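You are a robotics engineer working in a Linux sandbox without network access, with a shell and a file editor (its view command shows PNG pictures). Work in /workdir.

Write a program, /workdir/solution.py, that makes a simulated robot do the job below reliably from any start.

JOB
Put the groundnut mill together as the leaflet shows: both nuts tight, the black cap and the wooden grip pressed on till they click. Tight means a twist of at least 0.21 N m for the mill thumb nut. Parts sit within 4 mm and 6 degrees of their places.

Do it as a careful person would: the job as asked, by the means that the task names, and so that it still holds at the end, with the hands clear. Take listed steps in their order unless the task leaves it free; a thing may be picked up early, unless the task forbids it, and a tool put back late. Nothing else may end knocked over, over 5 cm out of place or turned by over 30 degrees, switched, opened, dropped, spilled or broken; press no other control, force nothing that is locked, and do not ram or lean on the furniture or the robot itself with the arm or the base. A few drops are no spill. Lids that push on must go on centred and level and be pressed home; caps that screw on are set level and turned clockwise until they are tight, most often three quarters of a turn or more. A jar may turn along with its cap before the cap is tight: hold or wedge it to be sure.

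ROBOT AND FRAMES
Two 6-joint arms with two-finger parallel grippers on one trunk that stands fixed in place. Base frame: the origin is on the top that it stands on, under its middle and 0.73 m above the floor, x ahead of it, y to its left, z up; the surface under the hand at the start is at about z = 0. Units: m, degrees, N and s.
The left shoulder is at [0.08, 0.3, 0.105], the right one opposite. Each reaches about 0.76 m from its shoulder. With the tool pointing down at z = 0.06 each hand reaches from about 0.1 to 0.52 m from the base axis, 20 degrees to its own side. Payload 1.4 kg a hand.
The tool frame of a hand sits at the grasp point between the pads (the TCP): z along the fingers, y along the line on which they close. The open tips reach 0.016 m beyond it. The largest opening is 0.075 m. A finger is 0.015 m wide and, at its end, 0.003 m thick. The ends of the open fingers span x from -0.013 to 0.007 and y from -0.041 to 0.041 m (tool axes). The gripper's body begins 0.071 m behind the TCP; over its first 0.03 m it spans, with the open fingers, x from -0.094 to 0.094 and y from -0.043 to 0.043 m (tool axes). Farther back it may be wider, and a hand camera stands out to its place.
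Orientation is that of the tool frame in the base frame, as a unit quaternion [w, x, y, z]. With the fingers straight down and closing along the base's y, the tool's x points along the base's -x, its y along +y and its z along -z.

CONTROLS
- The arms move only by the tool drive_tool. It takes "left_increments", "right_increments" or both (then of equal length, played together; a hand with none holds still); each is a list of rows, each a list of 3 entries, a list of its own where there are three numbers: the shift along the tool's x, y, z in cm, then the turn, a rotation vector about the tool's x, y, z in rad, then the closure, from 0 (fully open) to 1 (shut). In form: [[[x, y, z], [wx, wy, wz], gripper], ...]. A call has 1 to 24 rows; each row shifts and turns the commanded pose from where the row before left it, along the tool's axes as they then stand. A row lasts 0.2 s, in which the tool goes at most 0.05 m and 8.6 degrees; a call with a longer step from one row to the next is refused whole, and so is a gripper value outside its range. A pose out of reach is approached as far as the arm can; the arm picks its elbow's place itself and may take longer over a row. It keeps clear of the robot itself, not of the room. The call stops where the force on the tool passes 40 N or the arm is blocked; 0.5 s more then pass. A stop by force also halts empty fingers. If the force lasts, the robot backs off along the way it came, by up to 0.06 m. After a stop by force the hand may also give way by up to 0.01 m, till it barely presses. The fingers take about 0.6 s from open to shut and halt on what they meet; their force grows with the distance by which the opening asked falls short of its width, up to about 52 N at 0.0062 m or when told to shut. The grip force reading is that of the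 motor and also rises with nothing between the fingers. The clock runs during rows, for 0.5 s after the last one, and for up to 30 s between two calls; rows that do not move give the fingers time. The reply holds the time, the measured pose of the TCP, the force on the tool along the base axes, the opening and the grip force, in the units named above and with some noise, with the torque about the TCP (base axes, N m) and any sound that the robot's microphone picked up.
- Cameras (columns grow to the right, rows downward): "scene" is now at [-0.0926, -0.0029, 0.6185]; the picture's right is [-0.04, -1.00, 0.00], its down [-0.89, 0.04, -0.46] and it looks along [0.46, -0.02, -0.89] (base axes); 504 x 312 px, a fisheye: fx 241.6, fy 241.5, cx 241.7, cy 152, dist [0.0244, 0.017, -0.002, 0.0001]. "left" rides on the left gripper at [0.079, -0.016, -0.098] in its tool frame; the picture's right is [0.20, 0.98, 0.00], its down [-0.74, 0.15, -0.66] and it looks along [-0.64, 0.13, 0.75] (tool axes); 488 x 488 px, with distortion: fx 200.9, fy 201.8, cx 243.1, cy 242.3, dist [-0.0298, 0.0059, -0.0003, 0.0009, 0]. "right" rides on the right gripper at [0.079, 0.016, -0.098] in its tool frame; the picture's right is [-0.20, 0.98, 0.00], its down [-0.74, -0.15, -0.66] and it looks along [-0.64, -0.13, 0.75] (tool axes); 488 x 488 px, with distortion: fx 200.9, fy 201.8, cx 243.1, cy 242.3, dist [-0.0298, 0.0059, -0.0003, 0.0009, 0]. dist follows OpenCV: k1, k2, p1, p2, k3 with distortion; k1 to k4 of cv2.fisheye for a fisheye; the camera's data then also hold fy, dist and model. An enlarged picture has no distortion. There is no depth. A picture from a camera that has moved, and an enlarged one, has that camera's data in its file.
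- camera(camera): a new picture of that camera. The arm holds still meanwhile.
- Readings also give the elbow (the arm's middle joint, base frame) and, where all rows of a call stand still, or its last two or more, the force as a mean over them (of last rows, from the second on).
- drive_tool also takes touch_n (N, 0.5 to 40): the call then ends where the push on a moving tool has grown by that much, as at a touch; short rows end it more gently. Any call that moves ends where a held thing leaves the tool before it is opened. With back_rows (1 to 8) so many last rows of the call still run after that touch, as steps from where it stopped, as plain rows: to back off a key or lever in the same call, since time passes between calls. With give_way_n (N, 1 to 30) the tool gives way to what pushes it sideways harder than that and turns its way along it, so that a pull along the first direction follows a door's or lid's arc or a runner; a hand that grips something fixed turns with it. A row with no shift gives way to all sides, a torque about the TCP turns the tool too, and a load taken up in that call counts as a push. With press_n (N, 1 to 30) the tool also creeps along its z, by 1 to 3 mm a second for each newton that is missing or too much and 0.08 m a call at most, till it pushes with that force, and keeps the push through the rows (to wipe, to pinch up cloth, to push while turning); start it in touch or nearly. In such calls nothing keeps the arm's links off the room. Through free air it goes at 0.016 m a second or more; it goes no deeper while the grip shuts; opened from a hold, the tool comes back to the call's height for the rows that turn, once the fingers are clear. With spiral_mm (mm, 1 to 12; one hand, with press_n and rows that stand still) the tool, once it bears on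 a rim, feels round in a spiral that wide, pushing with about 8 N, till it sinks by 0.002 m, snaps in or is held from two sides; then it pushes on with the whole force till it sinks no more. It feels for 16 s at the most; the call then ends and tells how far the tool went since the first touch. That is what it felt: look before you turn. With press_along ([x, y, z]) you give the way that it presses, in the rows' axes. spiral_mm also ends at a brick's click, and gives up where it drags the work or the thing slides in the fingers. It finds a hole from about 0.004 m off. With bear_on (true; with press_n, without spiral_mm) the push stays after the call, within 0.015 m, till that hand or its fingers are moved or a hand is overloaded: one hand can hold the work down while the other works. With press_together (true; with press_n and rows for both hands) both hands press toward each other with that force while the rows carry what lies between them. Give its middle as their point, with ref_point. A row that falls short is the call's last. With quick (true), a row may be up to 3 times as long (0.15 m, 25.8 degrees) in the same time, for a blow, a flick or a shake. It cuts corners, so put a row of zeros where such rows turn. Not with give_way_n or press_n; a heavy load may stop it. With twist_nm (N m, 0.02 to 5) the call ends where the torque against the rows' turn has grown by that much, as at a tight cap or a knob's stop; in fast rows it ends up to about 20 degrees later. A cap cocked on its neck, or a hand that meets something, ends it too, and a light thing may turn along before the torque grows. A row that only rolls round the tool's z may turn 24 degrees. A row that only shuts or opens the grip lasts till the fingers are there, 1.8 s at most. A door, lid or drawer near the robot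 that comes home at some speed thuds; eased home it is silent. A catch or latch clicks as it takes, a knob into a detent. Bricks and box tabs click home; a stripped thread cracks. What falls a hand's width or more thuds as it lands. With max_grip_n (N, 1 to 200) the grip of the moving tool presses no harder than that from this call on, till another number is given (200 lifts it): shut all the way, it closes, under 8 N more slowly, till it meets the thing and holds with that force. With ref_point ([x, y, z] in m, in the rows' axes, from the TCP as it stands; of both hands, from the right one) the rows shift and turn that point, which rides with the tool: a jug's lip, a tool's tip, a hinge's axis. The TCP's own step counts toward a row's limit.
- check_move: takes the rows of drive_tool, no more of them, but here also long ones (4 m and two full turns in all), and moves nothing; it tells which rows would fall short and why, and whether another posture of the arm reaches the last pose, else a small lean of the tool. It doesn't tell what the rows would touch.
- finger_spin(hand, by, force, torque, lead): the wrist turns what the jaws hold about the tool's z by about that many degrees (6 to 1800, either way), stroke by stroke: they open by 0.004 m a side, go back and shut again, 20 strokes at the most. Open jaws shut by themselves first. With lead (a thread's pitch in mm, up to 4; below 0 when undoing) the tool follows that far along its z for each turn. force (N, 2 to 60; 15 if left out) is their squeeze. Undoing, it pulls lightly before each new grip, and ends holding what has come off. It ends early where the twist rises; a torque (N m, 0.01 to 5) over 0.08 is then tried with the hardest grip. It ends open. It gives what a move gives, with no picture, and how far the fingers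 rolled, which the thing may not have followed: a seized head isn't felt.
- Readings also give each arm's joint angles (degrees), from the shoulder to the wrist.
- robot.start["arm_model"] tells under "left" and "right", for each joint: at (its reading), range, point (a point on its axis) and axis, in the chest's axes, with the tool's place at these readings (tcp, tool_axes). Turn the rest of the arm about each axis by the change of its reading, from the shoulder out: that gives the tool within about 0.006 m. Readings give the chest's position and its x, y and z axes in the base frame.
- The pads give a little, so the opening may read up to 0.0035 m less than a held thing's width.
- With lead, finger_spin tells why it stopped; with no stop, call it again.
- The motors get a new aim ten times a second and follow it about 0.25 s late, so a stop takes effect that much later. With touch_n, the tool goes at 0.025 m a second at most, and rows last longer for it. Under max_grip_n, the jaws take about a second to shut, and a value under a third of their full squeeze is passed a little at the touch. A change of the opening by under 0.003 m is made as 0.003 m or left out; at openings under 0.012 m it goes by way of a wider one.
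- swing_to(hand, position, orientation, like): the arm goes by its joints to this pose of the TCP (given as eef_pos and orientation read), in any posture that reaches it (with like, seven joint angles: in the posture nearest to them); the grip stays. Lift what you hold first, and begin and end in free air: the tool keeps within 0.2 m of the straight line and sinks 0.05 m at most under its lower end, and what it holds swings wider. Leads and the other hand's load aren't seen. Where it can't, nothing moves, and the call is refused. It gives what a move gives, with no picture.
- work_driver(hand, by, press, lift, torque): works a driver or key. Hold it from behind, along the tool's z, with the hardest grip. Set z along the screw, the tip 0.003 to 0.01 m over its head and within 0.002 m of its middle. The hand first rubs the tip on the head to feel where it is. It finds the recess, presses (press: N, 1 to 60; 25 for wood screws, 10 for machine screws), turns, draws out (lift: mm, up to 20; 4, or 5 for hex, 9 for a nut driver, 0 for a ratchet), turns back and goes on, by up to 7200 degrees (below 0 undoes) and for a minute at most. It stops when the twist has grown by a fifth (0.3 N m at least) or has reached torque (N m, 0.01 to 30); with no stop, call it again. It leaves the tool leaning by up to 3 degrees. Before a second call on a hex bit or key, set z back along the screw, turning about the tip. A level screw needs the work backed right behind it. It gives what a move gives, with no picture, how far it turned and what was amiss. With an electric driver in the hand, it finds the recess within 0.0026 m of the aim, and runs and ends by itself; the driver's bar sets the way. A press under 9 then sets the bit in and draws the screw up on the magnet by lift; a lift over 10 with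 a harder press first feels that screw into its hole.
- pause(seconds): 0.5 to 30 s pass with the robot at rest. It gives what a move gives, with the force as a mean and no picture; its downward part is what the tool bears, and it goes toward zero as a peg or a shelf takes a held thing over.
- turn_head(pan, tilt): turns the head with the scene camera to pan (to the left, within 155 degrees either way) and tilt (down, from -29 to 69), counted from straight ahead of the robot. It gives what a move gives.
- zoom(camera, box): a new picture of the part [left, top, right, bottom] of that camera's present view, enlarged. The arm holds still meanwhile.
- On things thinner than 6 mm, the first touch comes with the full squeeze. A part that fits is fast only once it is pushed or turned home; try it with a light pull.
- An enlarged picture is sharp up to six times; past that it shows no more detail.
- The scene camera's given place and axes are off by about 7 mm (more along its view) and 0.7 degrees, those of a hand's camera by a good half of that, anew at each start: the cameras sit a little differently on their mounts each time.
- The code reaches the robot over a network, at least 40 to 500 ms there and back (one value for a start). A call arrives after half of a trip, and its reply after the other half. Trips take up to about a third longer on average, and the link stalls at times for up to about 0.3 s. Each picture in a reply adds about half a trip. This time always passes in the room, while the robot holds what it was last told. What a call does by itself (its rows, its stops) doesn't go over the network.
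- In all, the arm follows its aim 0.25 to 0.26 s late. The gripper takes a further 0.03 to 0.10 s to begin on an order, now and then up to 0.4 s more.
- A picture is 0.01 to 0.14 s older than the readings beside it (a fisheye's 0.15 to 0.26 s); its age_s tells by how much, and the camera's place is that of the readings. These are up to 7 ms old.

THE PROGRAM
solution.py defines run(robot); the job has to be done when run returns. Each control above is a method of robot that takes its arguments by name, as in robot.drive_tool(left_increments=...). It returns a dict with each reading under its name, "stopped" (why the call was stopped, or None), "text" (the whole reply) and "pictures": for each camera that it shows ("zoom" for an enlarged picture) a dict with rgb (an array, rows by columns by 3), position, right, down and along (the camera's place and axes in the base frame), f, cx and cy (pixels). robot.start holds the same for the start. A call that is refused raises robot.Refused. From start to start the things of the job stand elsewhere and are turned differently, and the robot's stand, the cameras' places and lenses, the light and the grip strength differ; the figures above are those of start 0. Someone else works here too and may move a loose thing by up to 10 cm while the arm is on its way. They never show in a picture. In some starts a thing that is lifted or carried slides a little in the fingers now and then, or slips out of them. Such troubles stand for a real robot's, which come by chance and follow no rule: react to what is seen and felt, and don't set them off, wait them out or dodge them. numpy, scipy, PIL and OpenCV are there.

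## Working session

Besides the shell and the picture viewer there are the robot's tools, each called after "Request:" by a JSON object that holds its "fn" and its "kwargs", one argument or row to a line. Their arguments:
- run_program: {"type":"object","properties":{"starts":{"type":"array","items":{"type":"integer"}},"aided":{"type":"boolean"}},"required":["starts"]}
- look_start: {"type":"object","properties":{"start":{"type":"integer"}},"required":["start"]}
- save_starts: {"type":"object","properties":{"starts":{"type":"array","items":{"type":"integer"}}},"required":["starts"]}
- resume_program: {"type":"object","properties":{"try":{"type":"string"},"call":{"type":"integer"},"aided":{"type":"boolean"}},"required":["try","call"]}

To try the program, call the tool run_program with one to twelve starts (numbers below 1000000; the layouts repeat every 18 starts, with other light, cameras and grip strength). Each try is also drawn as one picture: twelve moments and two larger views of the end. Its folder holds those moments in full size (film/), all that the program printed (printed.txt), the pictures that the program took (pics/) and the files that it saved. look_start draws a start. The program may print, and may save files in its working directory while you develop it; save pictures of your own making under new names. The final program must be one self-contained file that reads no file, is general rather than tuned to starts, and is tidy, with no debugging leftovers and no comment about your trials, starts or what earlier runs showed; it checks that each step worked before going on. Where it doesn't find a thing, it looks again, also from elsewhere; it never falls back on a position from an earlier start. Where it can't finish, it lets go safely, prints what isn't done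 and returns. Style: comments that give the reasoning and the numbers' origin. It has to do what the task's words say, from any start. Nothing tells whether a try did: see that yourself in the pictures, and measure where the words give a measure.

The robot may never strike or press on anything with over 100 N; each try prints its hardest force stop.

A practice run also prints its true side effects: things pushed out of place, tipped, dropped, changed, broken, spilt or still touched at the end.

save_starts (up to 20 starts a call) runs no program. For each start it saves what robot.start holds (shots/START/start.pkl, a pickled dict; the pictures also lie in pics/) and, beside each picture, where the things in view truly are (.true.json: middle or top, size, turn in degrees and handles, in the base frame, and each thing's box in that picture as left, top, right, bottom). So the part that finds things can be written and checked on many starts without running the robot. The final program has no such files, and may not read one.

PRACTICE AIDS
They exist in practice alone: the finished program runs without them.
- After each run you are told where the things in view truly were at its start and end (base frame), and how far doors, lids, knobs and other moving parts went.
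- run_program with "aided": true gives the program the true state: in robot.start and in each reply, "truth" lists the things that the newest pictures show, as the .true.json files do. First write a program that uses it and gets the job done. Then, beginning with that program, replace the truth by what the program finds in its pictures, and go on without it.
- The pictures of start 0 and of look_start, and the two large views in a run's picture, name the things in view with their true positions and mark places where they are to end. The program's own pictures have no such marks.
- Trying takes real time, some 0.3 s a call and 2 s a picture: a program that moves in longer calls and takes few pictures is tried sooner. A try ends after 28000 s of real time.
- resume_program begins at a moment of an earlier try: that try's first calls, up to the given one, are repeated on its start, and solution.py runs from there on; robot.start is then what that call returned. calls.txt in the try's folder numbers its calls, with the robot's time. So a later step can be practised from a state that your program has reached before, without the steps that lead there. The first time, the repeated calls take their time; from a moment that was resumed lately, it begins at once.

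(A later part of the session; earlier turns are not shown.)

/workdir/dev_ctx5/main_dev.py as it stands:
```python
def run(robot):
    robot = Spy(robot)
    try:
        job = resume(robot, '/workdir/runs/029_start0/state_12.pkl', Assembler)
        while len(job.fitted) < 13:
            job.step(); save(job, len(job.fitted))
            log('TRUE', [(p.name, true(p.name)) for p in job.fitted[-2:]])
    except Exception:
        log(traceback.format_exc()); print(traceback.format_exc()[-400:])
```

```bash
cd /workdir/dev; cat p6_arm.py p4_kin.py p2_vision.py
```

```text
# ----------------------------------------------------------------------------
# Driving an arm accurately in spite of its soft, sticky joints.
# ----------------------------------------------------------------------------
WIDEST = 0.075


class Trouble(Exception):
    """A step did not work out; the message says what was seen or felt."""


class Arm:
    """Poses given to and got from an Arm are true ones. Pictures supply what the motors'
    readings lack: the joints' `offsets`, and for the rest a turn (`bias`) and a shift (`drift`)."""

    # A joint follows only once its aim is this far beyond it (measured in small steps).
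    PLAY = np.array([0.05, 0.1, 0.1, 0.75, 0.6, 0.7]) * DEG
    SAG = np.array([0.4, 1, 1, 2, 1.2, 1.2]) * DEG  # in free air no joint trails its aim by more
    STIFFNESS = np.array([200, 240, 190, 11, 11, 10])  # N m a radian, measured while pressing

    def __init__(self, robot, side, sounds):
        self.robot, self.side, self.sounds = robot, side, sounds
        self.linkage = Linkage(robot.start["arm_model"][side], np.array(robot.start["chest position"]))
        self.offsets, self.bias, self.drift, self.sightings = np.zeros(6), np.eye(4), np.zeros(3), []
        self.read(robot.start)
        self.aim, self.gap = self.q.copy(), WIDEST
        self.lean = np.zeros(6)  # how much of its play each joint has taken up, -1 to 1
        self.lens = View(robot.start["pictures"][side])
        self.given_mount = inverse(self.linkage.tool(self.q)) @ self.lens.eye
        self.mount = self.given_mount
        self.at_mill = None  # the tool's true pose and the joints when the mill was last seen

    def read(self, reply):
        w, x, y, z = reply[self.side + "_orientation"]
        self.q = self.linkage.joints(pose(reply[self.side + "_eef_pos"], Rotation.from_quat([x, y, z, w]).as_matrix()))
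        self.opening = reply[self.side + "_opening"]
        self.listen(reply)

    def listen(self, reply):
        heard = reply["text"].partition("heard:")[2].partition("\n")[0]
        self.sounds += heard.replace(",", " ").split()

    @property
    def tool(self):
        return self.tools(self.q)

    def tools(self, q):
        T = self.linkage.tool(q + self.offsets) @ self.bias
        T[..., :3, 3] += self.drift
        return T

    def joints(self, T):
        T = np.array(T)
        T[..., :3, 3] -= self.drift
        return self.linkage.joints(T @ inverse(self.bias)) - self.offsets

    def is_at(self, T, q=None):
        """Takes note that the tool truly is at T, with the joints as they are or at q."""
        reading = self.linkage.tool((self.q if q is None else q) + self.offsets)
        self.bias, self.drift = pose(axes=reading[:3, :3].T @ T[:3, :3]), T[:3, 3] - reading[:3, 3]

    def learn(self, shift, angle):
        """Keeps the tool's present pose as a sighting, good to a shift and an angle, and fits
        the joints' offsets to all sightings. That carries what was seen over to other postures."""
        T = self.tool
        self.sightings = [s for s in self.sightings if np.abs(s[0] - self.q).max() > 6 * DEG]
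        self.sightings.append((self.q, T, np.repeat([shift, angle], 3)))
        q, seen, errors = (np.array(column) for column in zip(*self.sightings))
        # Big joints are found up to a degree off, the wrist's up to 6; the arm's foot some millimetres.
        likely = np.r_[np.array([0.7, 0.7, 0.7, 3, 3, 4]) * DEG, [6 * MM] * 3]

        def misses(x):
            tools = self.linkage.tool(q + x[:6])
            turns = Rotation.from_matrix(seen[:, :3, :3] @ tools[:, :3, :3].transpose(0, 2, 1)).as_rotvec()
            return np.r_[(np.c_[(seen - tools)[:, :3, 3] - x[6:], turns] / errors).ravel(), x / likely]
        self.offsets = least_squares(misses, np.r_[self.offsets, 0, 0, 0], x_scale=likely, loss="soft_l1").x[:6]
        self.is_at(T)

    def hand(self):
        """The hand as an entry of a scene: it hides things from its camera."""
        return hand_solids(self.opening), self.tool

    def look(self, points):
        """An enlarged picture of the given points from the hand's camera."""
        self.lens.eye = self.tool @ self.mount
        reply = self.robot.zoom(camera=self.side, box=self.lens.box_around(points))
        view = View(reply["pictures"]["zoom"])
        self.listen(reply)
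        # The wrist creeps on after a move; the picture tells where it has got to.
        self.q = self.linkage.joints(view.eye @ inverse(self.given_mount))
        view.eye = self.tool @ self.mount
        return view

    def find_mount(self):
        """Places the camera on the hand by the two open fingertips, which must
        show dark against a plain ground. Their corners lie at `tips`."""
        tips = np.array([[6.5, side * (self.opening / MM / 2 + 1.3), 15.5] for side in (-1, 1)]) * MM
        view = self.look(carry(self.tool, np.vstack([tips + [0, side * 0.022, 0] for side in (-1, 1)])))
        view.eye = self.given_mount
        grey = view.rgb.mean(2)
        dark = np.argwhere(grey < 0.55 * np.median(grey))[:, ::-1]
        seen = []
        for pixel in view.project(tips):
            near = dark[np.linalg.norm(dark - pixel, axis=1) < 0.1 * view.focal[0]]
            if len(near) < 50:
                raise Trouble(f"the {self.side} fingertips do not show")
            seen.append(near[near[:, 1] < near[:, 1].min() + 4].mean(0))
        offset = least_squares(lambda by: (view.project(tips + by * MM) - seen).ravel(), np.zeros(3)).x
        self.mount = shifted(self.given_mount, -offset * MM)

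    def send(self, aims, gap=None, **how):
        """Plays joint aims as rows of drive_tool. A change of the fingers' gap comes
        first, in a row of its own. Returns why it stopped, or None."""
        gap = self.gap if gap is None else float(np.clip(gap, 0, WIDEST))
        rows, last = [], self.aim
        for aim in [self.aim] * (gap != self.gap) + list(aims):
            whole = inverse(self.linkage.tool(last)) @ self.linkage.tool(aim)
            # A row may go 50 mm and 8.6 degrees at most.
            count = int(max(length(whole[:3, 3]) / 0.044, length(turn_of(whole)) / (7.5 * DEG))) + 1
            between = np.linspace(last, aim, count + 1)
            for a, b in zip(between, between[1:]):
                step = inverse(self.linkage.tool(a)) @ self.linkage.tool(b)
                rows.append((b, [(step[:3, 3] * 100).tolist(), turn_of(step).tolist(), 1 - gap / WIDEST]))
            last = aim
        for first in range(0, len(rows), 24):
            some, sag = rows[first:first + 24], self.aim - self.q
            reply = self.robot.drive_tool(**{self.side + "_increments": [row for _, row in some]}, **how)
            self.read(reply)
            self.gap = gap
            for aim, _ in some:
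                self.lean = np.clip(self.lean + (aim - self.aim) / self.PLAY / 2, -1, 1)
                self.aim = aim
            if reply["stopped"] or "commanded pose is now the measured" in reply["text"]:
                self.aim, self.lean = self.q.copy(), np.zeros(6)
                return (reply["stopped"] or "it fell short").partition(";")[0]
            if "out of reach" in reply["text"]:
                self.aim = self.q + sag
                return "it was out of reach"
        return None

    @property
    def sag(self):
        """How far the joints' load holds them back from their aims."""
        return self.aim - self.q - self.lean * self.PLAY

    def follow(self, path, gap=None, sag=None, **how):
        """Takes the joints along a path, aiming ahead of each by its sag and its play."""
        sag = self.sag if sag is None else sag
        aims, lean = [], self.lean
        for before, q in zip([self.q, *path], path):
            # The play is crossed gradually, or the readings' scatter would make it hunt.
            lean = np.clip(lean + (q - before) / (0.3 * DEG), -1, 1)
            aims.append(q + sag + lean * self.PLAY)
        stopped = self.send(aims + aims[-1:], gap, **how)
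        if not stopped:
            self.lean = lean
        return stopped

    def through(self, poses, **how):
        path = self.joints(poses)
        if np.min(self.linkage.slack(path)) < -1 * DEG:
            raise Trouble("a move would leave the arm's reach")
        return self.follow(path, **how)

    def line(self, goal, speed=0.05, **how):
        """Moves the tool straight to a pose, at `speed` in m/s."""
        start = self.tool
        far = max(length(goal[:3, 3] - start[:3, 3]), 0.15 * length(turn_of(inverse(start) @ goal)))
        count = int(far / (0.2 * speed)) + 1
        return self.through([blend(start, goal, (n + 1) / count) for n in range(count)], **how)

    def withdraw(self, by):
        """Shifts the tool straight by a vector, as far as the arm reaches."""
        path = self.joints([shifted(self.tool, share * by) for share in np.linspace(0, 1, int(length(by) / 0.01) + 2)[1:]])
        path = path[:np.argmin(np.r_[self.linkage.slack(path), -1] > 0)]
        return self.follow(path) if len(path) else None

    def slopes(self, point):
        """How a point of the tool (tool axes) moves with each joint, 3 x 6."""
        return np.array([carry(T, point) - carry(self.tool, point) for T in self.tools(self.q + np.eye(6) * 1e-4)]).T / 1e-4

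    def nudge(self, point, by, rows=1, force=0.0, **how):
        """Shifts a point of the tool by the three big joints alone. They have hardly any play, so
        this is the exact way to go a few millimetres. `force` (N) is added to the point's downward
        push: each joint is aimed ahead by as much as its share will bend it, or the soft wrist
        would turn the push aside."""
        slopes = self.slopes(point)
        step = np.r_[np.linalg.solve(slopes[:, :3], by), 0, 0, 0] - force * slopes[2] / self.STIFFNESS
        aims = [np.clip(self.aim + step * min(n / rows, 1), self.linkage.low, self.linkage.high) for n in range(1, rows + 2)]
        return self.send(aims, **how)

    def settle(self, goal, point=(0, 0, 0), within=0.9 * MM):
        """Brings the tool to a pose, above all its `point` (tool axes)."""
        for attempt in range(4):
            miss = carry(goal, point) - carry(self.tool, point)
            if attempt < 2 and (length(turn_of(inverse(goal) @ self.tool)) > 0.9 * DEG or length(miss) > 5 * MM):
                stopped = self.line(goal)
            elif length(miss) > within:
                stopped = self.nudge(point, miss * (1 if length(miss) > 2 * MM else 0.7))
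            else:
                return
            if stopped:
                raise Trouble(f"the {self.side} hand was stopped: {stopped}")

    def set_gap(self, gap, **how):
        return self.send([], gap, **how)


# ----------------------------------------------------------------------------
# The arm's geometry.
# ----------------------------------------------------------------------------
def spins(axis, angles):
    """Rotation matrices about one coordinate axis, for an array of angles."""
    R = np.zeros(np.shape(angles) + (3, 3))
    i, j = (axis + 1) % 3, (axis + 2) % 3
    R[..., axis, axis] = 1
    R[..., i, i] = R[..., j, j] = np.cos(angles)
    R[..., j, i], R[..., i, j] = np.sin(angles), -np.sin(angles)
    return R


MOVING = [0, 1, 3, 4, 5, 6]  # of the seven joints in the readings, the third is fixed
LEVEL_HAND = np.array([[0, 0, 1], [0, 1, 0], [-1, 0, 0]], float)  # fingers along x, camera below


def hand_axes(heading, tilt, roll=0.0):
    """Tool axes with the fingers `tilt` from straight down, towards `heading`."""
    return turn(UP * heading) @ spins(1, np.pi / 2 - tilt) @ spins(0, roll) @ LEVEL_HAND


class Linkage:
    """Closed-form kinematics for arrays of poses. The six joints are: azimuth,
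    upper arm's elevation, elbow bend, wrist bend, wrist yaw and roll."""

    def __init__(self, model, chest):
        point, axis = np.array(model["point"]) + chest, unit(model["axis"])
        self.base, shoulder, elbow, wrist = point[0], point[1], point[3], point[4]
        ends = np.linalg.lstsq(np.c_[axis[5], -axis[6]], point[6] - point[5], rcond=None)[0]
        cross = point[6] + ends[1] * axis[6]  # where the yaw and roll axes meet
        tool = pose(np.array(model["tcp"]) + chest, np.array(model["tool_axes"]).T)
        self.shoulder = np.array([length((shoulder - self.base)[:2]), shoulder[2]])
        self.links = length(elbow - shoulder), length(wrist - elbow), length(cross - wrist)
        self.offset = -carry(inverse(tool), cross)
        now = self.joints(tool)
        room = (np.array(model["range"]) - np.array(model["at"])[:, None])[MOVING] * DEG
        # Each joint's sense follows from its axis; these are the axes of mine.
        side = np.array([-np.sin(now[0]), np.cos(now[0]), 0])
        mine = [UP, -side, side, side, np.cross(unit(cross - wrist), side), tool[:3, 2]]
        self.sense = np.sign(np.sum(axis[MOVING] * mine, 1))
        self.zero = now - self.sense * np.array(model["at"])[MOVING] * DEG
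        self.low, self.high = np.sort(now[:, None] + self.sense[:, None] * room, 1).T

    def from_readings(self, degrees):
        return self.zero + self.sense * np.array(degrees)[MOVING] * DEG

    def joints(self, T):
        """Joint angles for tool poses; NaN where the arm is too short."""
        R = T[..., :3, :3]
        w = T[..., :3, 3] - R @ self.offset - [*self.base[:2], 0]
        azimuth = np.arctan2(w[..., 1], w[..., 0])
        local = spins(2, -azimuth) @ R @ LEVEL_HAND.T
        yaw = np.arcsin(np.clip(local[..., 1, 0], -1, 1))
        pitch = np.arctan2(local[..., 2, 0], local[..., 0, 0])
        roll = np.arctan2(-local[..., 1, 2], local[..., 1, 1])
        upper, fore, short = self.links
        out = np.hypot(w[..., 0], w[..., 1]) - self.shoulder[0] - short * np.cos(pitch)
        up = w[..., 2] - self.shoulder[1] - short * np.sin(pitch)
        with np.errstate(invalid="ignore"):
            bend = np.arccos((out ** 2 + up ** 2 - upper ** 2 - fore ** 2) / (2 * upper * fore))
        lift = np.arctan2(up, out) + np.arctan2(fore * np.sin(bend), upper + fore * np.cos(bend))
        return np.stack([azimuth, lift, bend, wrap(lift - bend - pitch), yaw, roll], -1)

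    def skeleton(self, q):
        """Shoulder, elbow, wrist and wrist cross for joint angles."""
        slopes = np.cumsum(q[..., 1:4] * [1, -1, -1], -1)
        steps = np.stack([np.cos(slopes), np.sin(slopes)], -1) * np.array(self.links)[:, None]
        plane = self.shoulder + np.cumsum(np.concatenate([0 * steps[..., :1, :], steps], -2), -2)
        return np.stack([self.base[0] + plane[..., 0] * np.cos(q[..., :1]),
                         self.base[1] + plane[..., 0] * np.sin(q[..., :1]), plane[..., 1]], -1)

    def tool(self, q):
        q = np.asarray(q, float)
        T = np.zeros(q.shape[:-1] + (4, 4))
        T[..., :3, :3] = (spins(2, q[..., 0]) @ spins(1, q[..., 2] + q[..., 3] - q[..., 1])
                          @ spins(2, q[..., 4]) @ spins(0, q[..., 5]) @ LEVEL_HAND)
        T[..., :3, 3] = self.skeleton(q)[..., 3, :] + T[..., :3, :3] @ self.offset
        T[..., 3, 3] = 1
        return T

    def slack(self, q):
        """How far the joints are from their nearest stop (negative: out of reach).
        A nearly straight elbow counts as a stop, as the arm is unsteady there; so does the
        fold of elbow and wrist at which check_move has the hand meet the upper arm."""
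        room = np.minimum(np.minimum(q - self.low, self.high - q).min(-1), 160 * DEG - q[..., 2] - 0.42 * q[..., 3])
        return np.nan_to_num(np.minimum(room, q[..., 2] - 18 * DEG), nan=-1.0)


# ----------------------------------------------------------------------------
# Pictures, and fitting a model's edges to them.
# ----------------------------------------------------------------------------
class View:
    """A picture with its camera. eye is the camera's pose (right, down, along)."""

    def __init__(self, picture, eye=None):
        self.rgb = np.asarray(picture["rgb"])
        self.height, self.width = self.rgb.shape[:2]
        self.focal = np.array([picture["f"], picture.get("fy", picture["f"])], float)
        self.centre = np.array([picture["cx"], picture["cy"]], float)
        self.model, self.dist = picture.get("model"), picture.get("dist")
        axes = np.array([picture["right"], picture["down"], picture["along"]], float).T
        u, _, vt = np.linalg.svd(axes)
        self.eye = pose(picture["position"], u @ vt) if eye is None else eye
        # Logarithms make an edge as strong in shade as in bright light.
        self.log = cv2.GaussianBlur(np.log(self.rgb.astype(np.float32) + 12), (0, 0), 0.8)

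    def project(self, points):
        c = carry(inverse(self.eye), np.atleast_2d(points))
        xy = c[..., :2] / np.maximum(c[..., 2:], 1e-3)
        rr = np.sum(xy * xy, -1, keepdims=True) if self.model else None
        if self.model == "fisheye":
            a = np.arctan(np.sqrt(rr))
            xy = unit(xy) * a * (1 + sum(k * a ** (2 * i + 2) for i, k in enumerate(self.dist)))
        elif self.model:
            k1, k2, p1, p2 = self.dist[:4]
            x, y, rr = xy[:, :1], xy[:, 1:], np.minimum(rr, 4.0)
            xy = xy * (1 + k1 * rr + k2 * rr * rr) + np.hstack(
                [2 * p1 * x * y + p2 * (rr + 2 * x * x), p1 * (rr + 2 * y * y) + 2 * p2 * x * y])
        return xy * self.focal + self.centre

    def inside(self, pixels, margin=0):
        return np.all((pixels >= margin) & (pixels <= np.array([self.width, self.height]) - 1 - margin), -1)

    def box_around(self, points):
        """A square box for zoom that holds the points, as far as the picture goes."""
        pixels = np.clip(self.project(points), 0, [self.width, self.height])
        side = int(np.clip(np.ptp(pixels, axis=0).max(), 84, self.height))  # 84 px: six times enlarged
        corner = (pixels.min(0) + pixels.max(0) - side) / 2
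        left, top = np.clip(corner, 0, [self.width - side, self.height - side]).astype(int).tolist()
        return [left, top, left + side, top + side]

    def pick(self, image, pixels, beyond):
        """The image's values at the nearest pixels; `beyond` outside of it."""
        column = np.clip(pixels[..., 0] + 0.5, 0, self.width - 1).astype(int)
        row = np.clip(pixels[..., 1] + 0.5, 0, self.height - 1).astype(int)
        return np.where(self.inside(pixels), image[row, column], beyond)

    def sample(self, image, pixels):
        pixels = np.asarray(pixels, np.float32)
        return cv2.remap(image, pixels[..., 0], pixels[..., 1], cv2.INTER_LINEAR,
                         borderMode=cv2.BORDER_REPLICATE)


def visible_edges(view, solids, T, others, spacing=5.0):
    """Points on the edges that the view shows of a model at T, with their
    directions, about `spacing` pixels apart."""
    eye = view.eye[:3, 3]
    local_eye = carry(inverse(T), eye)
    found = [edge for solid in solids for edge in solid.edges(local_eye, spacing / view.focal[0])]
    points = carry(T, np.vstack([p for p, _ in found]))
    along = np.vstack([d for _, d in found]) @ T[:3, :3].T
    keep = view.inside(view.project(points), 3) & ((points - eye) @ view.eye[:3, 2] > 0.02)
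    points, along = points[keep], along[keep]
    far = np.linalg.norm(points - eye, axis=1)
    keep = first_hit([(solids, T)] + list(others), eye, unit(points - eye)) > far - 0.7 * MM
    return points[keep], along[keep]


def edge_normals(view, points, along):
    pixels = view.project(points)
    tangent = unit(view.project(points + 0.2 * MM * along) - pixels)
    return pixels, tangent, np.c_[-tangent[:, 1], tangent[:, 0]]


def edge_profiles(view, pixels, tangent, normal, reach):
    """How much like an edge (0 to 1) the picture is at each whole pixel up to
    `reach` along each normal, and that edge's offset to a fraction of a pixel."""
    offsets = np.arange(-reach - 2, reach + 3, dtype=float)
    line = pixels[:, None] + offsets[None, :, None] * normal[:, None]
    strips = [view.sample(view.log, line + s * tangent[:, None]) for s in (-1.5, 0, 1.5)]
    mean = sum(strips) / 3
    across = np.linalg.norm(mean[:, 2:] - mean[:, :-2], axis=2) / 2
    lengthwise = np.linalg.norm(strips[2] - strips[0], axis=2)[:, 2:-2] / 3
    left, mid, right = across[:, :-2], across[:, 1:-1], across[:, 2:]
    peak = (mid > left) & (mid >= right)
    fine = offsets[2:-2] + np.where(peak, (right - left) / (2 * (2 * mid - left - right) + 1e-9), 0)
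    # Sensor grain gives slopes of about 0.015 a pixel; clear edges 0.05 and more.
    strength = mid ** 2 / (mid ** 2 + 0.04 ** 2 + (2 * lengthwise) ** 2)
    return np.where(peak, strength, 0), fine


def fit(views, solids, T, others=(), spread=(5 * MM, 3 * DEG), prior=None, reach=4 * MM, pivot=None):
    """Moves the model from T until its edges lie on the pictures' edges.

    Each edge point is drawn to the picture's edges within a window that
    narrows from `reach` to about a pixel. `spread` is how far the model may
    plausibly be from `prior`: shift and turn, each one number or one for each
    axis of the frame, about `pivot` (else the model's middle). Returns the pose, the share of the edges that the
    pictures bear out, and the covariance (shift, turn) about the model's middle."""
    prior = T if prior is None else prior
    hull = hull_of(solids)
    middle = (hull.min(0) + hull.max(0)) / 2 if pivot is None else pivot
    stiffness = np.diag(1 / np.r_[np.ones(3) * spread[0], np.ones(3) * spread[1]] ** 2)
    support, H = 0.0, stiffness
    for stage in range(7):
        gathered = []
        centre = carry(T, middle)
        for view in views:
            points, along = visible_edges(view, solids, T, others)
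            if len(points) < 5:
                continue
            pixels, tangent, normal = edge_normals(view, points, along)
            scale = view.focal[0] / length(points.mean(0) - view.eye[:3, 3])
            window = max(reach * scale * 0.55 ** stage if stage < 5 else 0, 1.2)
            strength, offset = edge_profiles(view, pixels, tangent, normal, int(min(2 * window + 2, 60)))
            slope = np.stack([np.sum((view.project(points + 1e-4 * e) - pixels) * normal, 1) / 1e-4
                              for e in np.eye(3)], 1)
            gathered.append((np.hstack([slope, np.cross(points - centre, slope)]), strength, offset, window))
        if not gathered:
            return T, 0.0, np.linalg.inv(stiffness)
        away = np.r_[centre - carry(prior, middle), turn_of(T @ inverse(prior))]
        step = np.zeros(6)
        for _ in range(5):
            H, g, borne = stiffness.copy(), -stiffness @ (away + step), []
            for J, strength, offset, window in gathered:
                miss = offset - (J @ step)[:, None]
                pull = strength * np.exp(-0.5 * (miss / window) ** 2)
                total = pull.sum(1) + 0.15  # the 0.15 stands for "no edge here"
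                # Neighbouring points err alike, so each counts as 2 px off at best.
                weight = pull.sum(1) / total / (4 + window ** 2)
                H += J.T @ (J * weight[:, None])
                g += J.T @ ((pull * miss).sum(1) / total / (4 + window ** 2))
                borne.append(pull.max(1))
            step += np.linalg.solve(H, g)
        support = float(np.concatenate(borne).mean())
        T = shifted(turned_about(T, step[3:], centre), step[:3])
    return T, support, np.linalg.inv(H)


def edge_support(view, solids, T, others):
    """The share of a model's visible edges that the picture shows where they should be."""
    points, along = visible_edges(view, solids, T, others)
    if len(points) < 5:
        return 0.0
    return float(edge_profiles(view, *edge_normals(view, points, along), 2)[0].max(1).mean())


def slide_to_edges(view, solids, T, others, reach):
    """Slides the model across the view, by up to `reach`, to where its edges
    match best. Returns the pose there and the match (0 to 1)."""
    points, along = visible_edges(view, solids, T, others, spacing=8)
    if len(points) < 8:
        return T, 0.0
    depth = (points.mean(0) - view.eye[:3, 3]) @ view.eye[:3, 2]
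    pixels, _, normal = edge_normals(view, points, along)
    span = reach * view.focal[0] / depth
    stride = max(span / 24, 1.0)
    soft = cv2.GaussianBlur(view.log, (0, 0), 0.7 * stride)
    slopes = [cv2.Sobel(soft, -1, 1 - i, i) * (stride + 1) / 16 for i in (0, 1)]
    steps = np.arange(-span, span + stride / 2, stride)
    shifts = np.stack(np.meshgrid(steps, steps), -1).reshape(-1, 2)
    at = pixels + shifts[:, None]
    gx, gy = (view.sample(slope, at) for slope in slopes)
    across = np.sum((gx * normal[:, :1] + gy * normal[:, 1:]) ** 2, 2)
    lengthwise = np.sum((gy * normal[:, :1] - gx * normal[:, 1:]) ** 2, 2)
    match = (across / (across + 0.04 ** 2 + 4 * lengthwise)).mean(1)
    best = int(np.argmax(match))
    return shifted(T, view.eye[:3, :2] @ (shifts[best] * depth / view.focal)), float(match[best])


def locate(view, solids, T, others, spread, reach, pivot=None, wide=False):
    """Fits a model that may be up to `reach` from T: across the view, and if the
    search is `wide`, along it too. Returns its pose and support."""
    hull = carry(T, hull_of(solids))
    line = hull.mean(0) - view.eye[:3, 3]
    # Depths are so close together that the model's outline moves by about 1.5 mm from one to the next.
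    count = int(reach / length(line) * np.ptp(hull, axis=0).max() / (3 * MM)) + 1 if wide else 0
    slid = sorted((slide_to_edges(view, solids, shifted(T, unit(line) * reach * n / max(count, 1)), others, reach)
                   for n in range(-count, count + 1)), key=lambda start: -start[1])
    return max((fit([view], solids, start, others, spread, T, 3 * MM, pivot)[:2]
                for start in [T] + [start for start, _ in slid[:3]]), key=lambda f: f[1])
```

```bash
cd /workdir/dev; cat p3_models.py harness.py main_dev.py; cat vw.py; cat t74.py
```

```text
# ----------------------------------------------------------------------------
# The mill's parts (mm), measured in enlarged pictures. Each stands on z = 0.
# ----------------------------------------------------------------------------
POST, PIN = 72, 94  # how far the posts and the crank's pin are from the spindle

STAND = [box(-99.5, 99.5, -64.8, 64.8, 3.5, 20.6, "wood"),
         prism(rounded(89.8, 51.3, 18.2), 20.6, 30, "red", posts=False),
         Lathe([(14.8, 30), (14.8, 60.5, 0), (13.8, 61.5), (6.9, 61.5), (5.3, 60.4), (5.3, 30, 0)], colour="red")]
for end in (-POST, POST):
    STAND += [Lathe([(9.3, 30), (7.7, 38, 0), (7.7, 120.2), (0, 120.2)], (end, 0), "red"),
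              Lathe([(4.5, 120.2), (4.5, 152.5, 0), (3.95, 152.6, 0), (3.95, 177, 0), (3, 178), (0, 178)], (end, 0))]

HOLDER = [box(-40, 40, -35, 35, 0, 45, "wood")]

MODELS = {
    "bowl": [Lathe([(50.9, 0), (56.1, 33, 0), (56.4, 34), (52.8, 34), (48.3, 3.6), (18.5, 3.6), (18.5, 22.3),
                    (16.4, 22.3), (16.4, 0)], colour="light")],
    "spindle": [Lathe([(3.5, 0, 0), (5, 1.5), (5, 160), (0, 160)]),
                Lathe([(3.5, 176, 0), (3.5, 184.3, 0), (2, 187), (0, 187)]), prism(hexagon(8.5), 160, 174.2),
                Block(np.c_[hexagon(8.5), [174.2] * 6], np.c_[hexagon(6.6), [176] * 6])],
    "lower burr": [Lathe([(27.9, 0), (27.9, 15), (5.5, 15), (5.5, 0)], colour="dark")],
    "upper burr": [Lathe([(5.5, 0), (27.9, 0), (27.9, 15), (13, 15), (13, 19), (11, 21), (5.5, 21), (5.5, 0, 0)],
                         colour="light")],
    "worm": [Lathe([(7.3, 0), (9.5, 0), (9.5, 34), (5.6, 34), (5.6, 1.7), (7.3, 0, 0)], colour="light"),
             Lathe([(9.5, 3, 0), (12.1, 5, 0), (12.1, 27, 0), (9.5, 30, 0)], colour="light", outline=False)],
    "hopper": [Lathe([(23.5, 0), (52.9, 34.1), (52.9, 46), (49.3, 46), (49.3, 34.2), (21, 0)], colour="red")],
    "bridge": [box(-62, -10, -7.1, 7.1, 0.6, 13.3, "light"), box(10, 62, -7.1, 7.1, 0.6, 13.3, "light")],
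    "nut": [Lathe([(5.3, 0), (8.7, 0), (8.7, 6, 0), (14.7, 6), (14.7, 18.2, 0), (14, 19), (4, 19), (4, 1.3),
                   (5.3, 0, 0)], colour="gold")],
    "collar": [Lathe([(6.8, 0), (11, 0), (11, 30), (6.8, 30), (5.4, 28.6), (5.4, 1.4), (6.8, 0, 0)], colour="light")],
    "crank": [Lathe([(12.3, 0), (12.3, 14.3), (4.6, 14.3), (4.6, 0, 0)], colour="red"),
              box(11, 83, -6.8, 6.8, 0.7, 10.6, "red"),
              Lathe([(0, 0), (12, 0), (12, 14.5), (0, 14.5)], (PIN, 0), "red"),
              Lathe([(4, 14.5), (4, 38.3, 0), (2.3, 41), (0, 41)], (PIN, 0))],
    "cap": [Lathe([(0, 0), (11, 0), (11, 16), (6.5, 19.7, 0), (0, 20)], colour="dark")],
    "grip": [Lathe([(0, 0), (11, 0, 0), (11.8, 1), (11.8, 28, 0), (14.2, 42, 0), (12, 54.3, 0), (8, 56, 0),
                    (0, 56)], colour="wood")],
}
for end in (-1, 1):
    MODELS["hopper"] += [Lathe([(5.2, 26), (11, 26), (11, 52), (5.2, 52), (5.2, 26.1, 0)], (end * POST, 0), "red"),
                         box(*sorted([end * 51, end * 62]), -5.4, 5.4, 35, 46, "red")]
for x, bore in ((-POST, 5.3), (0, 5.9), (POST, 5.3)):
    MODELS["bridge"].append(Lathe([(12, 0), (12, 14), (bore, 14), (bore, 0)], (x, 0), "light"))


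def hand_solids(opening):
    """What of its own hand the hand camera sees, a little oversize (tool axes)."""
    solids = [box(-94, 13, -52, 52, -101, -62)]
    for s in (-1, 1):
        def section(x0, x1, thick, z):
            y = s * (opening / MM / 2 - 0.6)
            return [(x0, y, z), (x1, y, z), (x1, y + s * thick, z), (x0, y + s * min(thick, 9), z)]
        knuckle = section(-18, 8.5, 7, -5)
        solids += [Block(section(-2, 8, 4, 17), knuckle), Block(knuckle, section(-62, 11, 28, -62))]
    return solids


class Kind:
    """A sort of part. period is the turn about its axis after which it looks the
    same (0 for a round part); shade is a grey's (cool, bright), see Colours."""

    def __init__(self, name, solids, colour, period=0.0, shade=None, bore=None):
        self.name, self.solids, self.colour = name, solids, colour
        self.period, self.shade = period, shade
        self.bore = bore and [Lathe([bore, (bore[0], bore[1] - 1, 0)])]
        hull = hull_of(solids)
        self.middle = (hull.min(0) + hull.max(0)) / 2
        self.size = float(np.max(hull.max(0) - self.middle))
        self.skin = skin_of(solids, 4 * MM)
        # Points of the main colour: a few well within the part, many on its skin, and its corners.
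        painted = [s for s in solids if s.colour == colour] or solids
        skins = [(skin_of([s], self.size / 3), s.hull().mean(0)) for s in painted]
        self.core = np.vstack([skin + 3 * MM * unit(middle - skin) for skin, middle in skins])
        self.patch = skin_of(painted, self.size / 8)
        self.corners = hull_of(painted)[ConvexHull(hull_of(painted)).vertices]


KINDS = {k.name: k for k in [
    Kind("plate", STAND[1:3], "red", np.pi), Kind("holder", HOLDER, "wood", np.pi),
    Kind("bowl", MODELS["bowl"], "light", shade=(0.11, 0.0)),
    Kind("spindle", MODELS["spindle"], "light"),
    Kind("lower burr", MODELS["lower burr"], "dark", shade=(0.2, -0.5), bore=(5.5, 15)),
    Kind("upper burr", MODELS["upper burr"], "light", shade=(0.19, 0.05), bore=(5.5, 21)),
    Kind("worm", MODELS["worm"], "light", shade=(0.17, -0.1)),
    Kind("hopper", MODELS["hopper"], "red", np.pi),
    Kind("bridge", MODELS["bridge"], "light", np.pi, shade=(0.19, 0.05)),
    Kind("nut", MODELS["nut"], "gold"),
    Kind("collar", MODELS["collar"], "light", shade=(0.09, 0.2)),
    Kind("crank", MODELS["crank"], "red", 2 * np.pi),
    Kind("cap", MODELS["cap"], "dark", shade=(0.19, -0.75)),
    Kind("grip", MODELS["grip"], "wood")]}


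# ======================= development harness (not in the final file)
import pickle, time, os, sys, traceback
np.set_printoptions(linewidth=200, suppress=True, precision=2)
LOG = open('log.txt', 'w')
def log(*a):
    print(f'[{Count.n}]', *a, file=LOG, flush=True)
class Count:
    n = 0
    last = -1
    arm = None
    truth = []
NAMES = {'bowl': 'paste bowl', 'spindle': 'mill spindle', 'worm': 'feed worm', 'hopper': 'mill hopper', 'bridge': 'bridge bar', 'collar': 'spacer collar', 'crank': 'mill crank', 'nut': 'mill thumb nut', 'cap': 'spindle cap', 'grip': 'crank grip', 'lower burr': 'lower burr', 'upper burr': 'upper burr'}
def true(name):
    return ' '.join(f"{[round(c * 1000) for c in t['centre']]} yaw {t['yaw']:.0f} tilt {t['tilt']}" for t in Count.truth if t['name'] == NAMES[name])
class Spy:
    def __init__(s, r): s.r = r; s.start = r.start; s.Refused = r.Refused
    def __getattr__(s, k):
        f = getattr(s.r, k)
        def g(**kw):
            out = f(**kw); Count.n += 1
            if out.get('truth'):
                tr = out['truth']; Count.truth = tr['things'] if isinstance(tr, dict) else tr
            if k == 'drive_tool':
                h = 'left' if 'left_increments' in kw else 'right'
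                extra = [l for l in out['text'].split('\n') if not l.startswith(('stops so far', 'left_', 'right_', 'time_s', 'chest', 'head pan', 'left joints', 'right joints'))]
                log('   drive', h[0], len(kw[h + '_increments']), {a: b for a, b in kw.items() if 'incr' not in a} or '', np.array(out[h + '_eef_pos']) * 1000,
                    'F', np.round(out[h + '_wrist_force']).astype(int), 'M', np.array(out[h + '_wrist_torque']), 'o %.1f' % (out[h + '_opening'] * 1000), 'g %.0f' % out[h + '_grip_force'], (out['stopped'] or '').split(';')[0][15:], ' '.join(extra).split('stopped in row')[0][:200])
            return out
        return g
def overlay(view, scene, others=()):
    im = view.rgb.copy()
    for i, (s, T) in enumerate(scene):
        p, a = visible_edges(view, s, T, [x for j, x in enumerate(scene) if j != i] + list(others), 7)
        for u in (view.project(p) if len(p) else []): cv2.circle(im, tuple(np.round(u * 16).astype(int)), 12, (0, 255, 0), -1, cv2.LINE_AA, 4)
    return im
DUMP = open('views.pkl', 'wb')
def report(who, view, solids, T, sup, P, others, pivot):
    m = hull_of(solids).mean(0) if pivot is None else pivot
    name = next((k for k, v in KINDS.items() if v.solids is solids), 'stand' if solids[0] is STAND[0] else 'peg')
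    log('   ', who, name, 'sup %.2f' % sup, 'd', (carry(T, m) - carry(P, m)) * 1000, 'r', turn_of(T @ inverse(P)) / DEG)
    cv2.imwrite(f'f{Count.n:04d}_{who}_{name.replace(" ", "")}.jpg', overlay(view, [(solids, T)], others)[..., ::-1])
    nm = lambda s: next((k for k, v in KINDS.items() if v.solids is s), None) or ('stand' if s[0] is STAND[0] else 'spindle' if len(s) < 3 else (abs(s[1].top[0, 1]) + 0.0006) * 2)
    pickle.dump(dict(n=Count.n, who=who, name=name, png=cv2.imencode('.png', view.rgb)[1], focal=view.focal, centre=view.centre, eye=view.eye, T=T, sup=sup, P=P, arm=Count.arm,
                     others=[(nm(s), X) for s, X in others], truth=Count.truth), DUMP); DUMP.flush()
def caller():
    who = sys._getframe(2)
    while who.f_code.co_name.startswith('<'): who = who.f_back
    return who.f_code.co_name
_fit = fit
def fit(views, solids, T, others=(), spread=(5 * MM, 3 * DEG), prior=None, reach=4 * MM, pivot=None):
    out = _fit(views, solids, T, others, spread, prior, reach, pivot)
    if caller() not in ('judged', 'find_stand', 'locate', 'get_bearings', 'rise_of', 'see_hexagon'):
        report(caller(), views[0], solids, out[0], out[1], T if prior is None else prior, others, pivot)
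    return out
_locate = locate
def locate(view, solids, T, others, spread, reach, pivot=None, wide=False):
    out = _locate(view, solids, T, others, spread, reach, pivot, wide)
    report(caller(), view, solids, out[0], out[1], T, others, pivot); return out
_travel = Table.travel
def travel(s, arm, goal, gap=None):
    t = time.time(); _travel(s, arm, goal, gap); log('travel', arm.side, 'q', np.round(arm.q / DEG), 't %.1f' % (time.time() - t))
Table.travel = travel
def wrap_method(cls, name, after):
    f = getattr(cls, name)
    def g(s, *a, **k):
        out = f(s, *a, **k); after(s, out, *a); return out
    setattr(cls, name, g)
def _obs(s, T, *a):
    p = s.hold.part
    log('  OBS', p.name, (T[:3, 3] - s.stand[:3, 3]) * 1000, 'lean', T[:2, 2] / DEG, 'yaw %.1f' % (yaw_of(T) / DEG), 'TRUE', true(p.name))
wrap_method(Fitter, 'observe', _obs)
_take = Fitter.take_hold
def take(s, part, m):
    T = m.source @ m.grasp.start; Z = m.target @ m.grasp.tool
    f = lambda T: 'head %.0f tilt %.0f' % (np.arctan2(-T[0, 1], T[1, 1]) / DEG, np.arccos(-T[2, 2]) / DEG)
    log('=== TAKE', part.name, m.arm.side, 'merit %.2f' % m.merit, 'at', part.middle * 1000, f(T), '->', f(Z), 'pt', m.grasp.point * 1000, 'twist %.0f' % (m.twist / DEG), 'skew %.0f' % (length(turn_of(inverse(m.grasp.start) @ m.grasp.tool)) / DEG), 'SEAT' if m.seat else m.target[:2, 3] * 1000); return _take(s, part, m)
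Fitter.take_hold = take
wrap_method(Fitter, 'see_peg', lambda s, d, *a: log('  PEG', d * 1000))
wrap_method(Fitter, 'lower', lambda s, ok, goal, *a: log('  LOWERED', ok, '%.1f' % ((s.hold.pose - goal)[2, 3] / MM)))
def _rise(s, r, arm, part, *a):
    log('  RISE', part.name, '%.1f' % (r / MM), 'sup %.2f' % edge_support(Count.view, part.kind.solids, shifted(part.T, r * UP), s.scene(part) + [arm.hand()]), 'TRUE', true(part.name))
    cv2.imwrite(f'f{Count.n:04d}_inspect.jpg', overlay(Count.view, [(part.kind.solids, shifted(part.T, r * UP))], s.scene(part))[..., ::-1])
wrap_method(Fitter, 'rise_of', _rise)
wrap_method(Assembler, 'see_handle', lambda s, T, arm: log('  HANDLE', (inverse(arm.tool) @ T @ [PIN * MM, 0, 0.0356, 1])[:3] / MM, turn_of(inverse(s.stand @ SEATS[CRANK].place) @ T) / DEG, true('crank')))
wrap_method(Assembler, 'see_hexagon', lambda s, o: log('  HEX %.0f' % (yaw_of(s.fitted[1].T) / DEG), true('spindle')))
wrap_method(Assembler, 'widest_swivel', lambda s, o, n: log('SWIVEL', o[0].side, len(o[1]) * 7, '%.0f' % (np.arccos(-o[1][0, 2, 2]) / DEG)))
wrap_method(Assembler, 'best_fork', lambda s, o, *a: log('FORK', o[0].side, len(o[1]), 'astray %.0f' % (s.astray / DEG), 'head %.0f tilt %.0f' % (np.arctan2(-o[1][0][0, 1], o[1][0][1, 1]) / DEG, np.arccos(-o[1][0][2, 2]) / DEG)))
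wrap_method(Arm, 'learn', lambda s, o, *a: log('   learn', s.side, s.offsets / DEG, s.drift * 1000, turn_of(s.bias) / DEG))
def _surv(s, o):
    log('SURVEY', s.stand[:2, 3] * 1000, [(p.name, np.round(p.middle[:2] * 1000).astype(int).tolist()) for p in s.loose])
    log('TRUTH', [(t['name'], [round(c * 1000) for c in t['centre']], t['tilt']) for t in Count.truth])
wrap_method(Table, 'survey', _surv)
def _head(s, v, *a):
    pickle.dump(dict(rgb=v.rgb, focal=v.focal, centre=v.centre, eye=v.eye, truth=Count.truth), open(f'head{Count.n:04d}.pkl', 'wb'))
wrap_method(Table, 'head_view', _head)
_print = print
def print(*a, **k):
    if 'file' not in k and a and str(a[0]).startswith('Mishap'):
        log('TROUBLE', *a[1:], '' if isinstance(a[1], Trouble) else traceback.format_exc()); return _print(Count.n, str(a[1])[:60], end='; ')
    _print(*a, **k)
_look = Arm.look
def look(s, *a):
    Count.view = _look(s, *a); Count.arm = (s.side, s.q.copy(), s.linkage.tool(s.q), s.mount, s.opening); return Count.view
Arm.look = look
wrap_method(Arm, 'send', lambda s, o, *a: log('   sag', (s.aim - s.q) / DEG, 'q', s.q / DEG))
def pack(job):
    P = lambda p: p and (p.name, p.T)
    arms = [{k: v for k, v in a.__dict__.items() if k not in ('robot', 'linkage', 'reply', 'lens')} for a in job.arms]
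    d = {k: v for k, v in job.__dict__.items() if k not in ('robot', 'arms', 'loose', 'fitted', 'hold', 'head', 'move', 'mishaps', 'lost')}
    lens = lambda v: {k: x for k, x in v.__dict__.items() if k not in ('rgb', 'log')}
    return dict(d=d, arms=arms, links=[a.linkage.__dict__ for a in job.arms], lenses=[lens(a.lens) for a in job.arms], loose=[P(p) for p in job.loose], fitted=[P(p) for p in job.fitted], head=lens(job.head), n=Count.n)
def unpack(S, robot, cls):
    def make(c, d):
        o = c.__new__(c); o.__dict__.update(d); return o
    job = make(cls, S['d']); job.robot = robot; job.hold = None; job.sounds = []
    job.arms = [make(Arm, dict(a, robot=robot, sounds=job.sounds, linkage=make(Linkage, k), lens=make(View, l))) for a, k, l in zip(S['arms'], S['links'], S['lenses'])]
    job.loose = [Part(*p) for p in S['loose']]; job.fitted = [Part(*p) for p in S['fitted']]
    job.head = make(View, S['head'])
    job.mishaps = []
    for k, v in dict(lost=[], blind=0, fixtures=cKDTree(job.clutter)).items(): job.__dict__.setdefault(k, v)
    job.sounds += ["snap"] * (len(job.fitted) > CAP)
    for a in job.arms:
        if not hasattr(a, 'offsets'):
            a.offsets = np.zeros(6); a.sightings = []; a.bias, a.drift = a.at_mill; a.at_mill = None
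    Count.n = S['n']; return job
def save(job, tag):
    pickle.dump(pack(job), open(f'state_{tag}.pkl', 'wb')); log('#### saved', tag, 'cpu %.0f' % time.process_time())
def resume(robot, path, cls):
    return unpack(pickle.load(open(path, 'rb')), robot, cls)
def run(robot):
    robot = Spy(robot)
    try:
        job = Assembler(robot); job.begin()
        for step in range(len(job.fitted), 13):
            job.do_step(step); save(job, step + 1)
        for arm in job.arms: job.park(arm)
        print('DONE')
    except Exception:
        log(traceback.format_exc()); print('FAILED at', len(job.fitted))
exec(open('/workdir/dev/off.py').read())
def load(run):
    import glob
    f=open(glob.glob(f'/workdir/runs/{run}*/views.pkl')[0],'rb'); out=[]
    while True:
        try: d=pickle.load(f)
        except EOFError: return out
        out.append(d)
def mk(d):
    rgb=cv2.imdecode(d['png'],1); E=d['eye']
    return View(dict(rgb=rgb,f=d['focal'][0],fy=d['focal'][1],cx=d['centre'][0],cy=d['centre'][1],right=E[:3,0],down=E[:3,1],along=E[:3,2],position=E[:3,3]))
def oth(d,drop=()):
    return [((KINDS[n].solids if n in KINDS else STAND) if isinstance(n,str) else hand_solids(n),X) for n,X in d['others'] if n not in drop]
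exec(open('/workdir/dev/off.py').read())
J=resume(None,'/workdir/runs/038_start18/state_6.pkl',Assembler)
_print('edge',J.left_edge,J.stand[:3,3]); a=J.arms[0]; _print(a.drift,a.offsets/DEG)
J.arms[1].q=PARK.copy()
p=J.named('bridge')[0]; m=J.choose_move(p,6)
goal=a.joints(shifted(m.source@m.grasp.start,1.3*approach(p.name,m.grasp,m.source)))
sp=J.space(a); nodes=sp.route(a,goal,0.04); _print(nodes/DEG)
for q in np.linspace(nodes[0],nodes[1],12):
    b=arm_balls(a.linkage,q+a.offsets)+a.drift
    _print(q/DEG,sp.clearance(a,q[None],0.04)*1000,b[4]*1000,a.linkage.tool(q)[:3,3]*1000)
```

```bash
cd /workdir/dev; cat off.py; ls /workdir/runs/038_start18 | grep -v '^f0' | head -30; sed -n 1,140p p5_find.py | head -80
```

```text
import pickle,sys,os
os.environ['OMP_NUM_THREADS']='1'
os.chdir('/tmp')
src=open('/workdir/solution.py').read()
exec(src[:src.index('def run(robot)')])
sys.path.insert(0,'/workdir/dev'); from mont import mont
def log(*a): pass
fit=_fit; locate=_locate
calls.txt
film
film.png
head0014.pkl
head0061.pkl
head0066.pkl
head0069.pkl
head0072.pkl
head0075.pkl
head0163.pkl
log.txt
pics
printed.txt
solution.py
state_1.pkl
state_10.pkl
state_11.pkl
state_12.pkl
state_13.pkl
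state_2.pkl
state_3.pkl
state_4.pkl
state_5.pkl
state_6.pkl
state_7.pkl
state_8.pkl
state_9.pkl
views.pkl


# ----------------------------------------------------------------------------
# Finding things on the table by colour, outline and edges.
# ----------------------------------------------------------------------------
def stitched(tiles, focal=850.0):
    """One picture from enlarged pictures that a camera took without moving."""
    ends = [(np.array([[0, 0], t["rgb"].shape[1::-1]]) - [t["cx"], t["cy"]]) / t["f"] for t in tiles]
    low, high = np.min(ends, (0, 1)), np.max(ends, (0, 1))
    size = tuple(int(n) for n in (high - low) * focal)
    total, weight = 0, 1e-6
    for tile in tiles:
        k = focal / tile["f"]
        warp = np.c_[np.eye(2) * k, -low * focal - k * np.array([tile["cx"], tile["cy"]])]
        ramps = [np.minimum(np.arange(n) + 1, n - np.arange(n)) for n in tile["rgb"].shape[:2]]
        share = cv2.warpAffine(np.minimum.outer(*ramps).astype(np.float32) ** 2, warp, size)[..., None]
        total += share * cv2.warpAffine(tile["rgb"], warp, size, borderMode=cv2.BORDER_REPLICATE)
        weight += share
    return dict(tiles[0], rgb=(total / weight).astype(np.uint8), f=focal, cx=-low[0] * focal, cy=-low[1] * focal)


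class Colours:
    """Sorts a view's pixels by their colour against the green table's, which
    cancels the camera's cast and the light. warm is log(red / green), cool is
    log(blue / green) and bright is log(green), each less the table's."""

    def __init__(self, view):
        log = cv2.GaussianBlur(view.log, (0, 0), 0.7)
        r, g, b = log.transpose(2, 0, 1)
        green = (g - r > 0.07) & (2 * g - r - b > 0.08) & (g > 3.6)
        r, g, b = (log - (np.median(log[green], 0) if green.any() else 0)).transpose(2, 0, 1)
        self.warm, self.cool, self.bright = r - g, b - g, g
        self.blank = view.rgb.max(2) == 0
        # Measured (warm, cool): table within 0.06 of nought, greys (0.17, 0.1 to 0.2),
        # wood (0.42, -0.1 to -0.25), brass (0.38, -0.67), red paint (0.9, 0.1).
        red = self.warm > 0.6
        gold = ~red & (self.cool < -0.38) & (self.warm > 0.12)
        wood = ~red & ~gold & (self.warm > 0.29) & (self.cool < 0.03)
        # Black gloss mirrors the table's green, but darker than any shadow.
        self.table = ~gold & (0.7 * self.warm + 0.3 * self.cool < 0.085) & (self.bright > -0.8)
        grey = ~(red | gold | wood | self.table | self.blank)
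        self.masks = {"red": red, "gold": gold, "wood": wood,
                      "light": grey & (self.bright > -0.65), "dark": grey & (self.bright < -0.15)}


def silhouette(view, scene, grown=0):
    """The pixels that the scene's solids cover, widened by `grown` pixels."""
    mask = np.zeros((view.height, view.width), np.uint8)
    for solids, T in scene:
        for solid in solids:
            points = carry(T, solid.hull())
            if np.max((points - view.eye[:3, 3]) @ view.eye[:3, 2]) > 0.01:
                cv2.fillConvexPoly(mask, cv2.convexHull(np.round(view.project(points)).astype(np.int32)), 1)
    return cv2.dilate(mask, np.ones((2 * grown + 1,) * 2, np.uint8)) > 0


def outline_match(view, image, kind, poses, fine=True):
    """For each pose, the image's mean within the part's outline less that just
    outside it. For an image that is 1 on the part's colour, a true pose gives about 1."""
    def seen(points, poses):
        return view.project(points @ poses[:, :3, :3].transpose(0, 2, 1) + poses[:, None, :3, 3])

    scores = view.pick(image, seen(kind.patch if fine else kind.core, poses), 0.5).mean(1)
    likely = scores > (0 if fine else 0.55)
    angles = np.linspace(0, 2 * np.pi, 33 if fine else 13)[1:]
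    ways = np.c_[np.cos(angles), np.sin(angles)]
    corners = seen(kind.corners, poses[likely])
    rim = np.take_along_axis(corners, np.argmax(corners @ ways.T, 1)[..., None], 1)
    rim = np.concatenate([rim, (rim + np.roll(rim, 1, 1)) / 2], 1)
    ways = np.vstack([ways, unit(ways + np.roll(ways, 1, 0))])
    scale = view.focal[0] / np.linalg.norm(poses[likely, :3, 3] - view.eye[:3, 3], axis=1)
    scores[likely] -= view.pick(image, rim + ways * scale[:, None, None] * (2 if fine else 5) * MM, 0.5).mean(1)
    return np.where(likely, scores, 0)


def grid(low, high, step):
    x, y = np.meshgrid(*[np.arange(a, b + step / 2, step) for a, b in zip(low[:2], high[:2])])
    return np.c_[x.ravel(), y.ravel(), 0 * x.ravel()]
```

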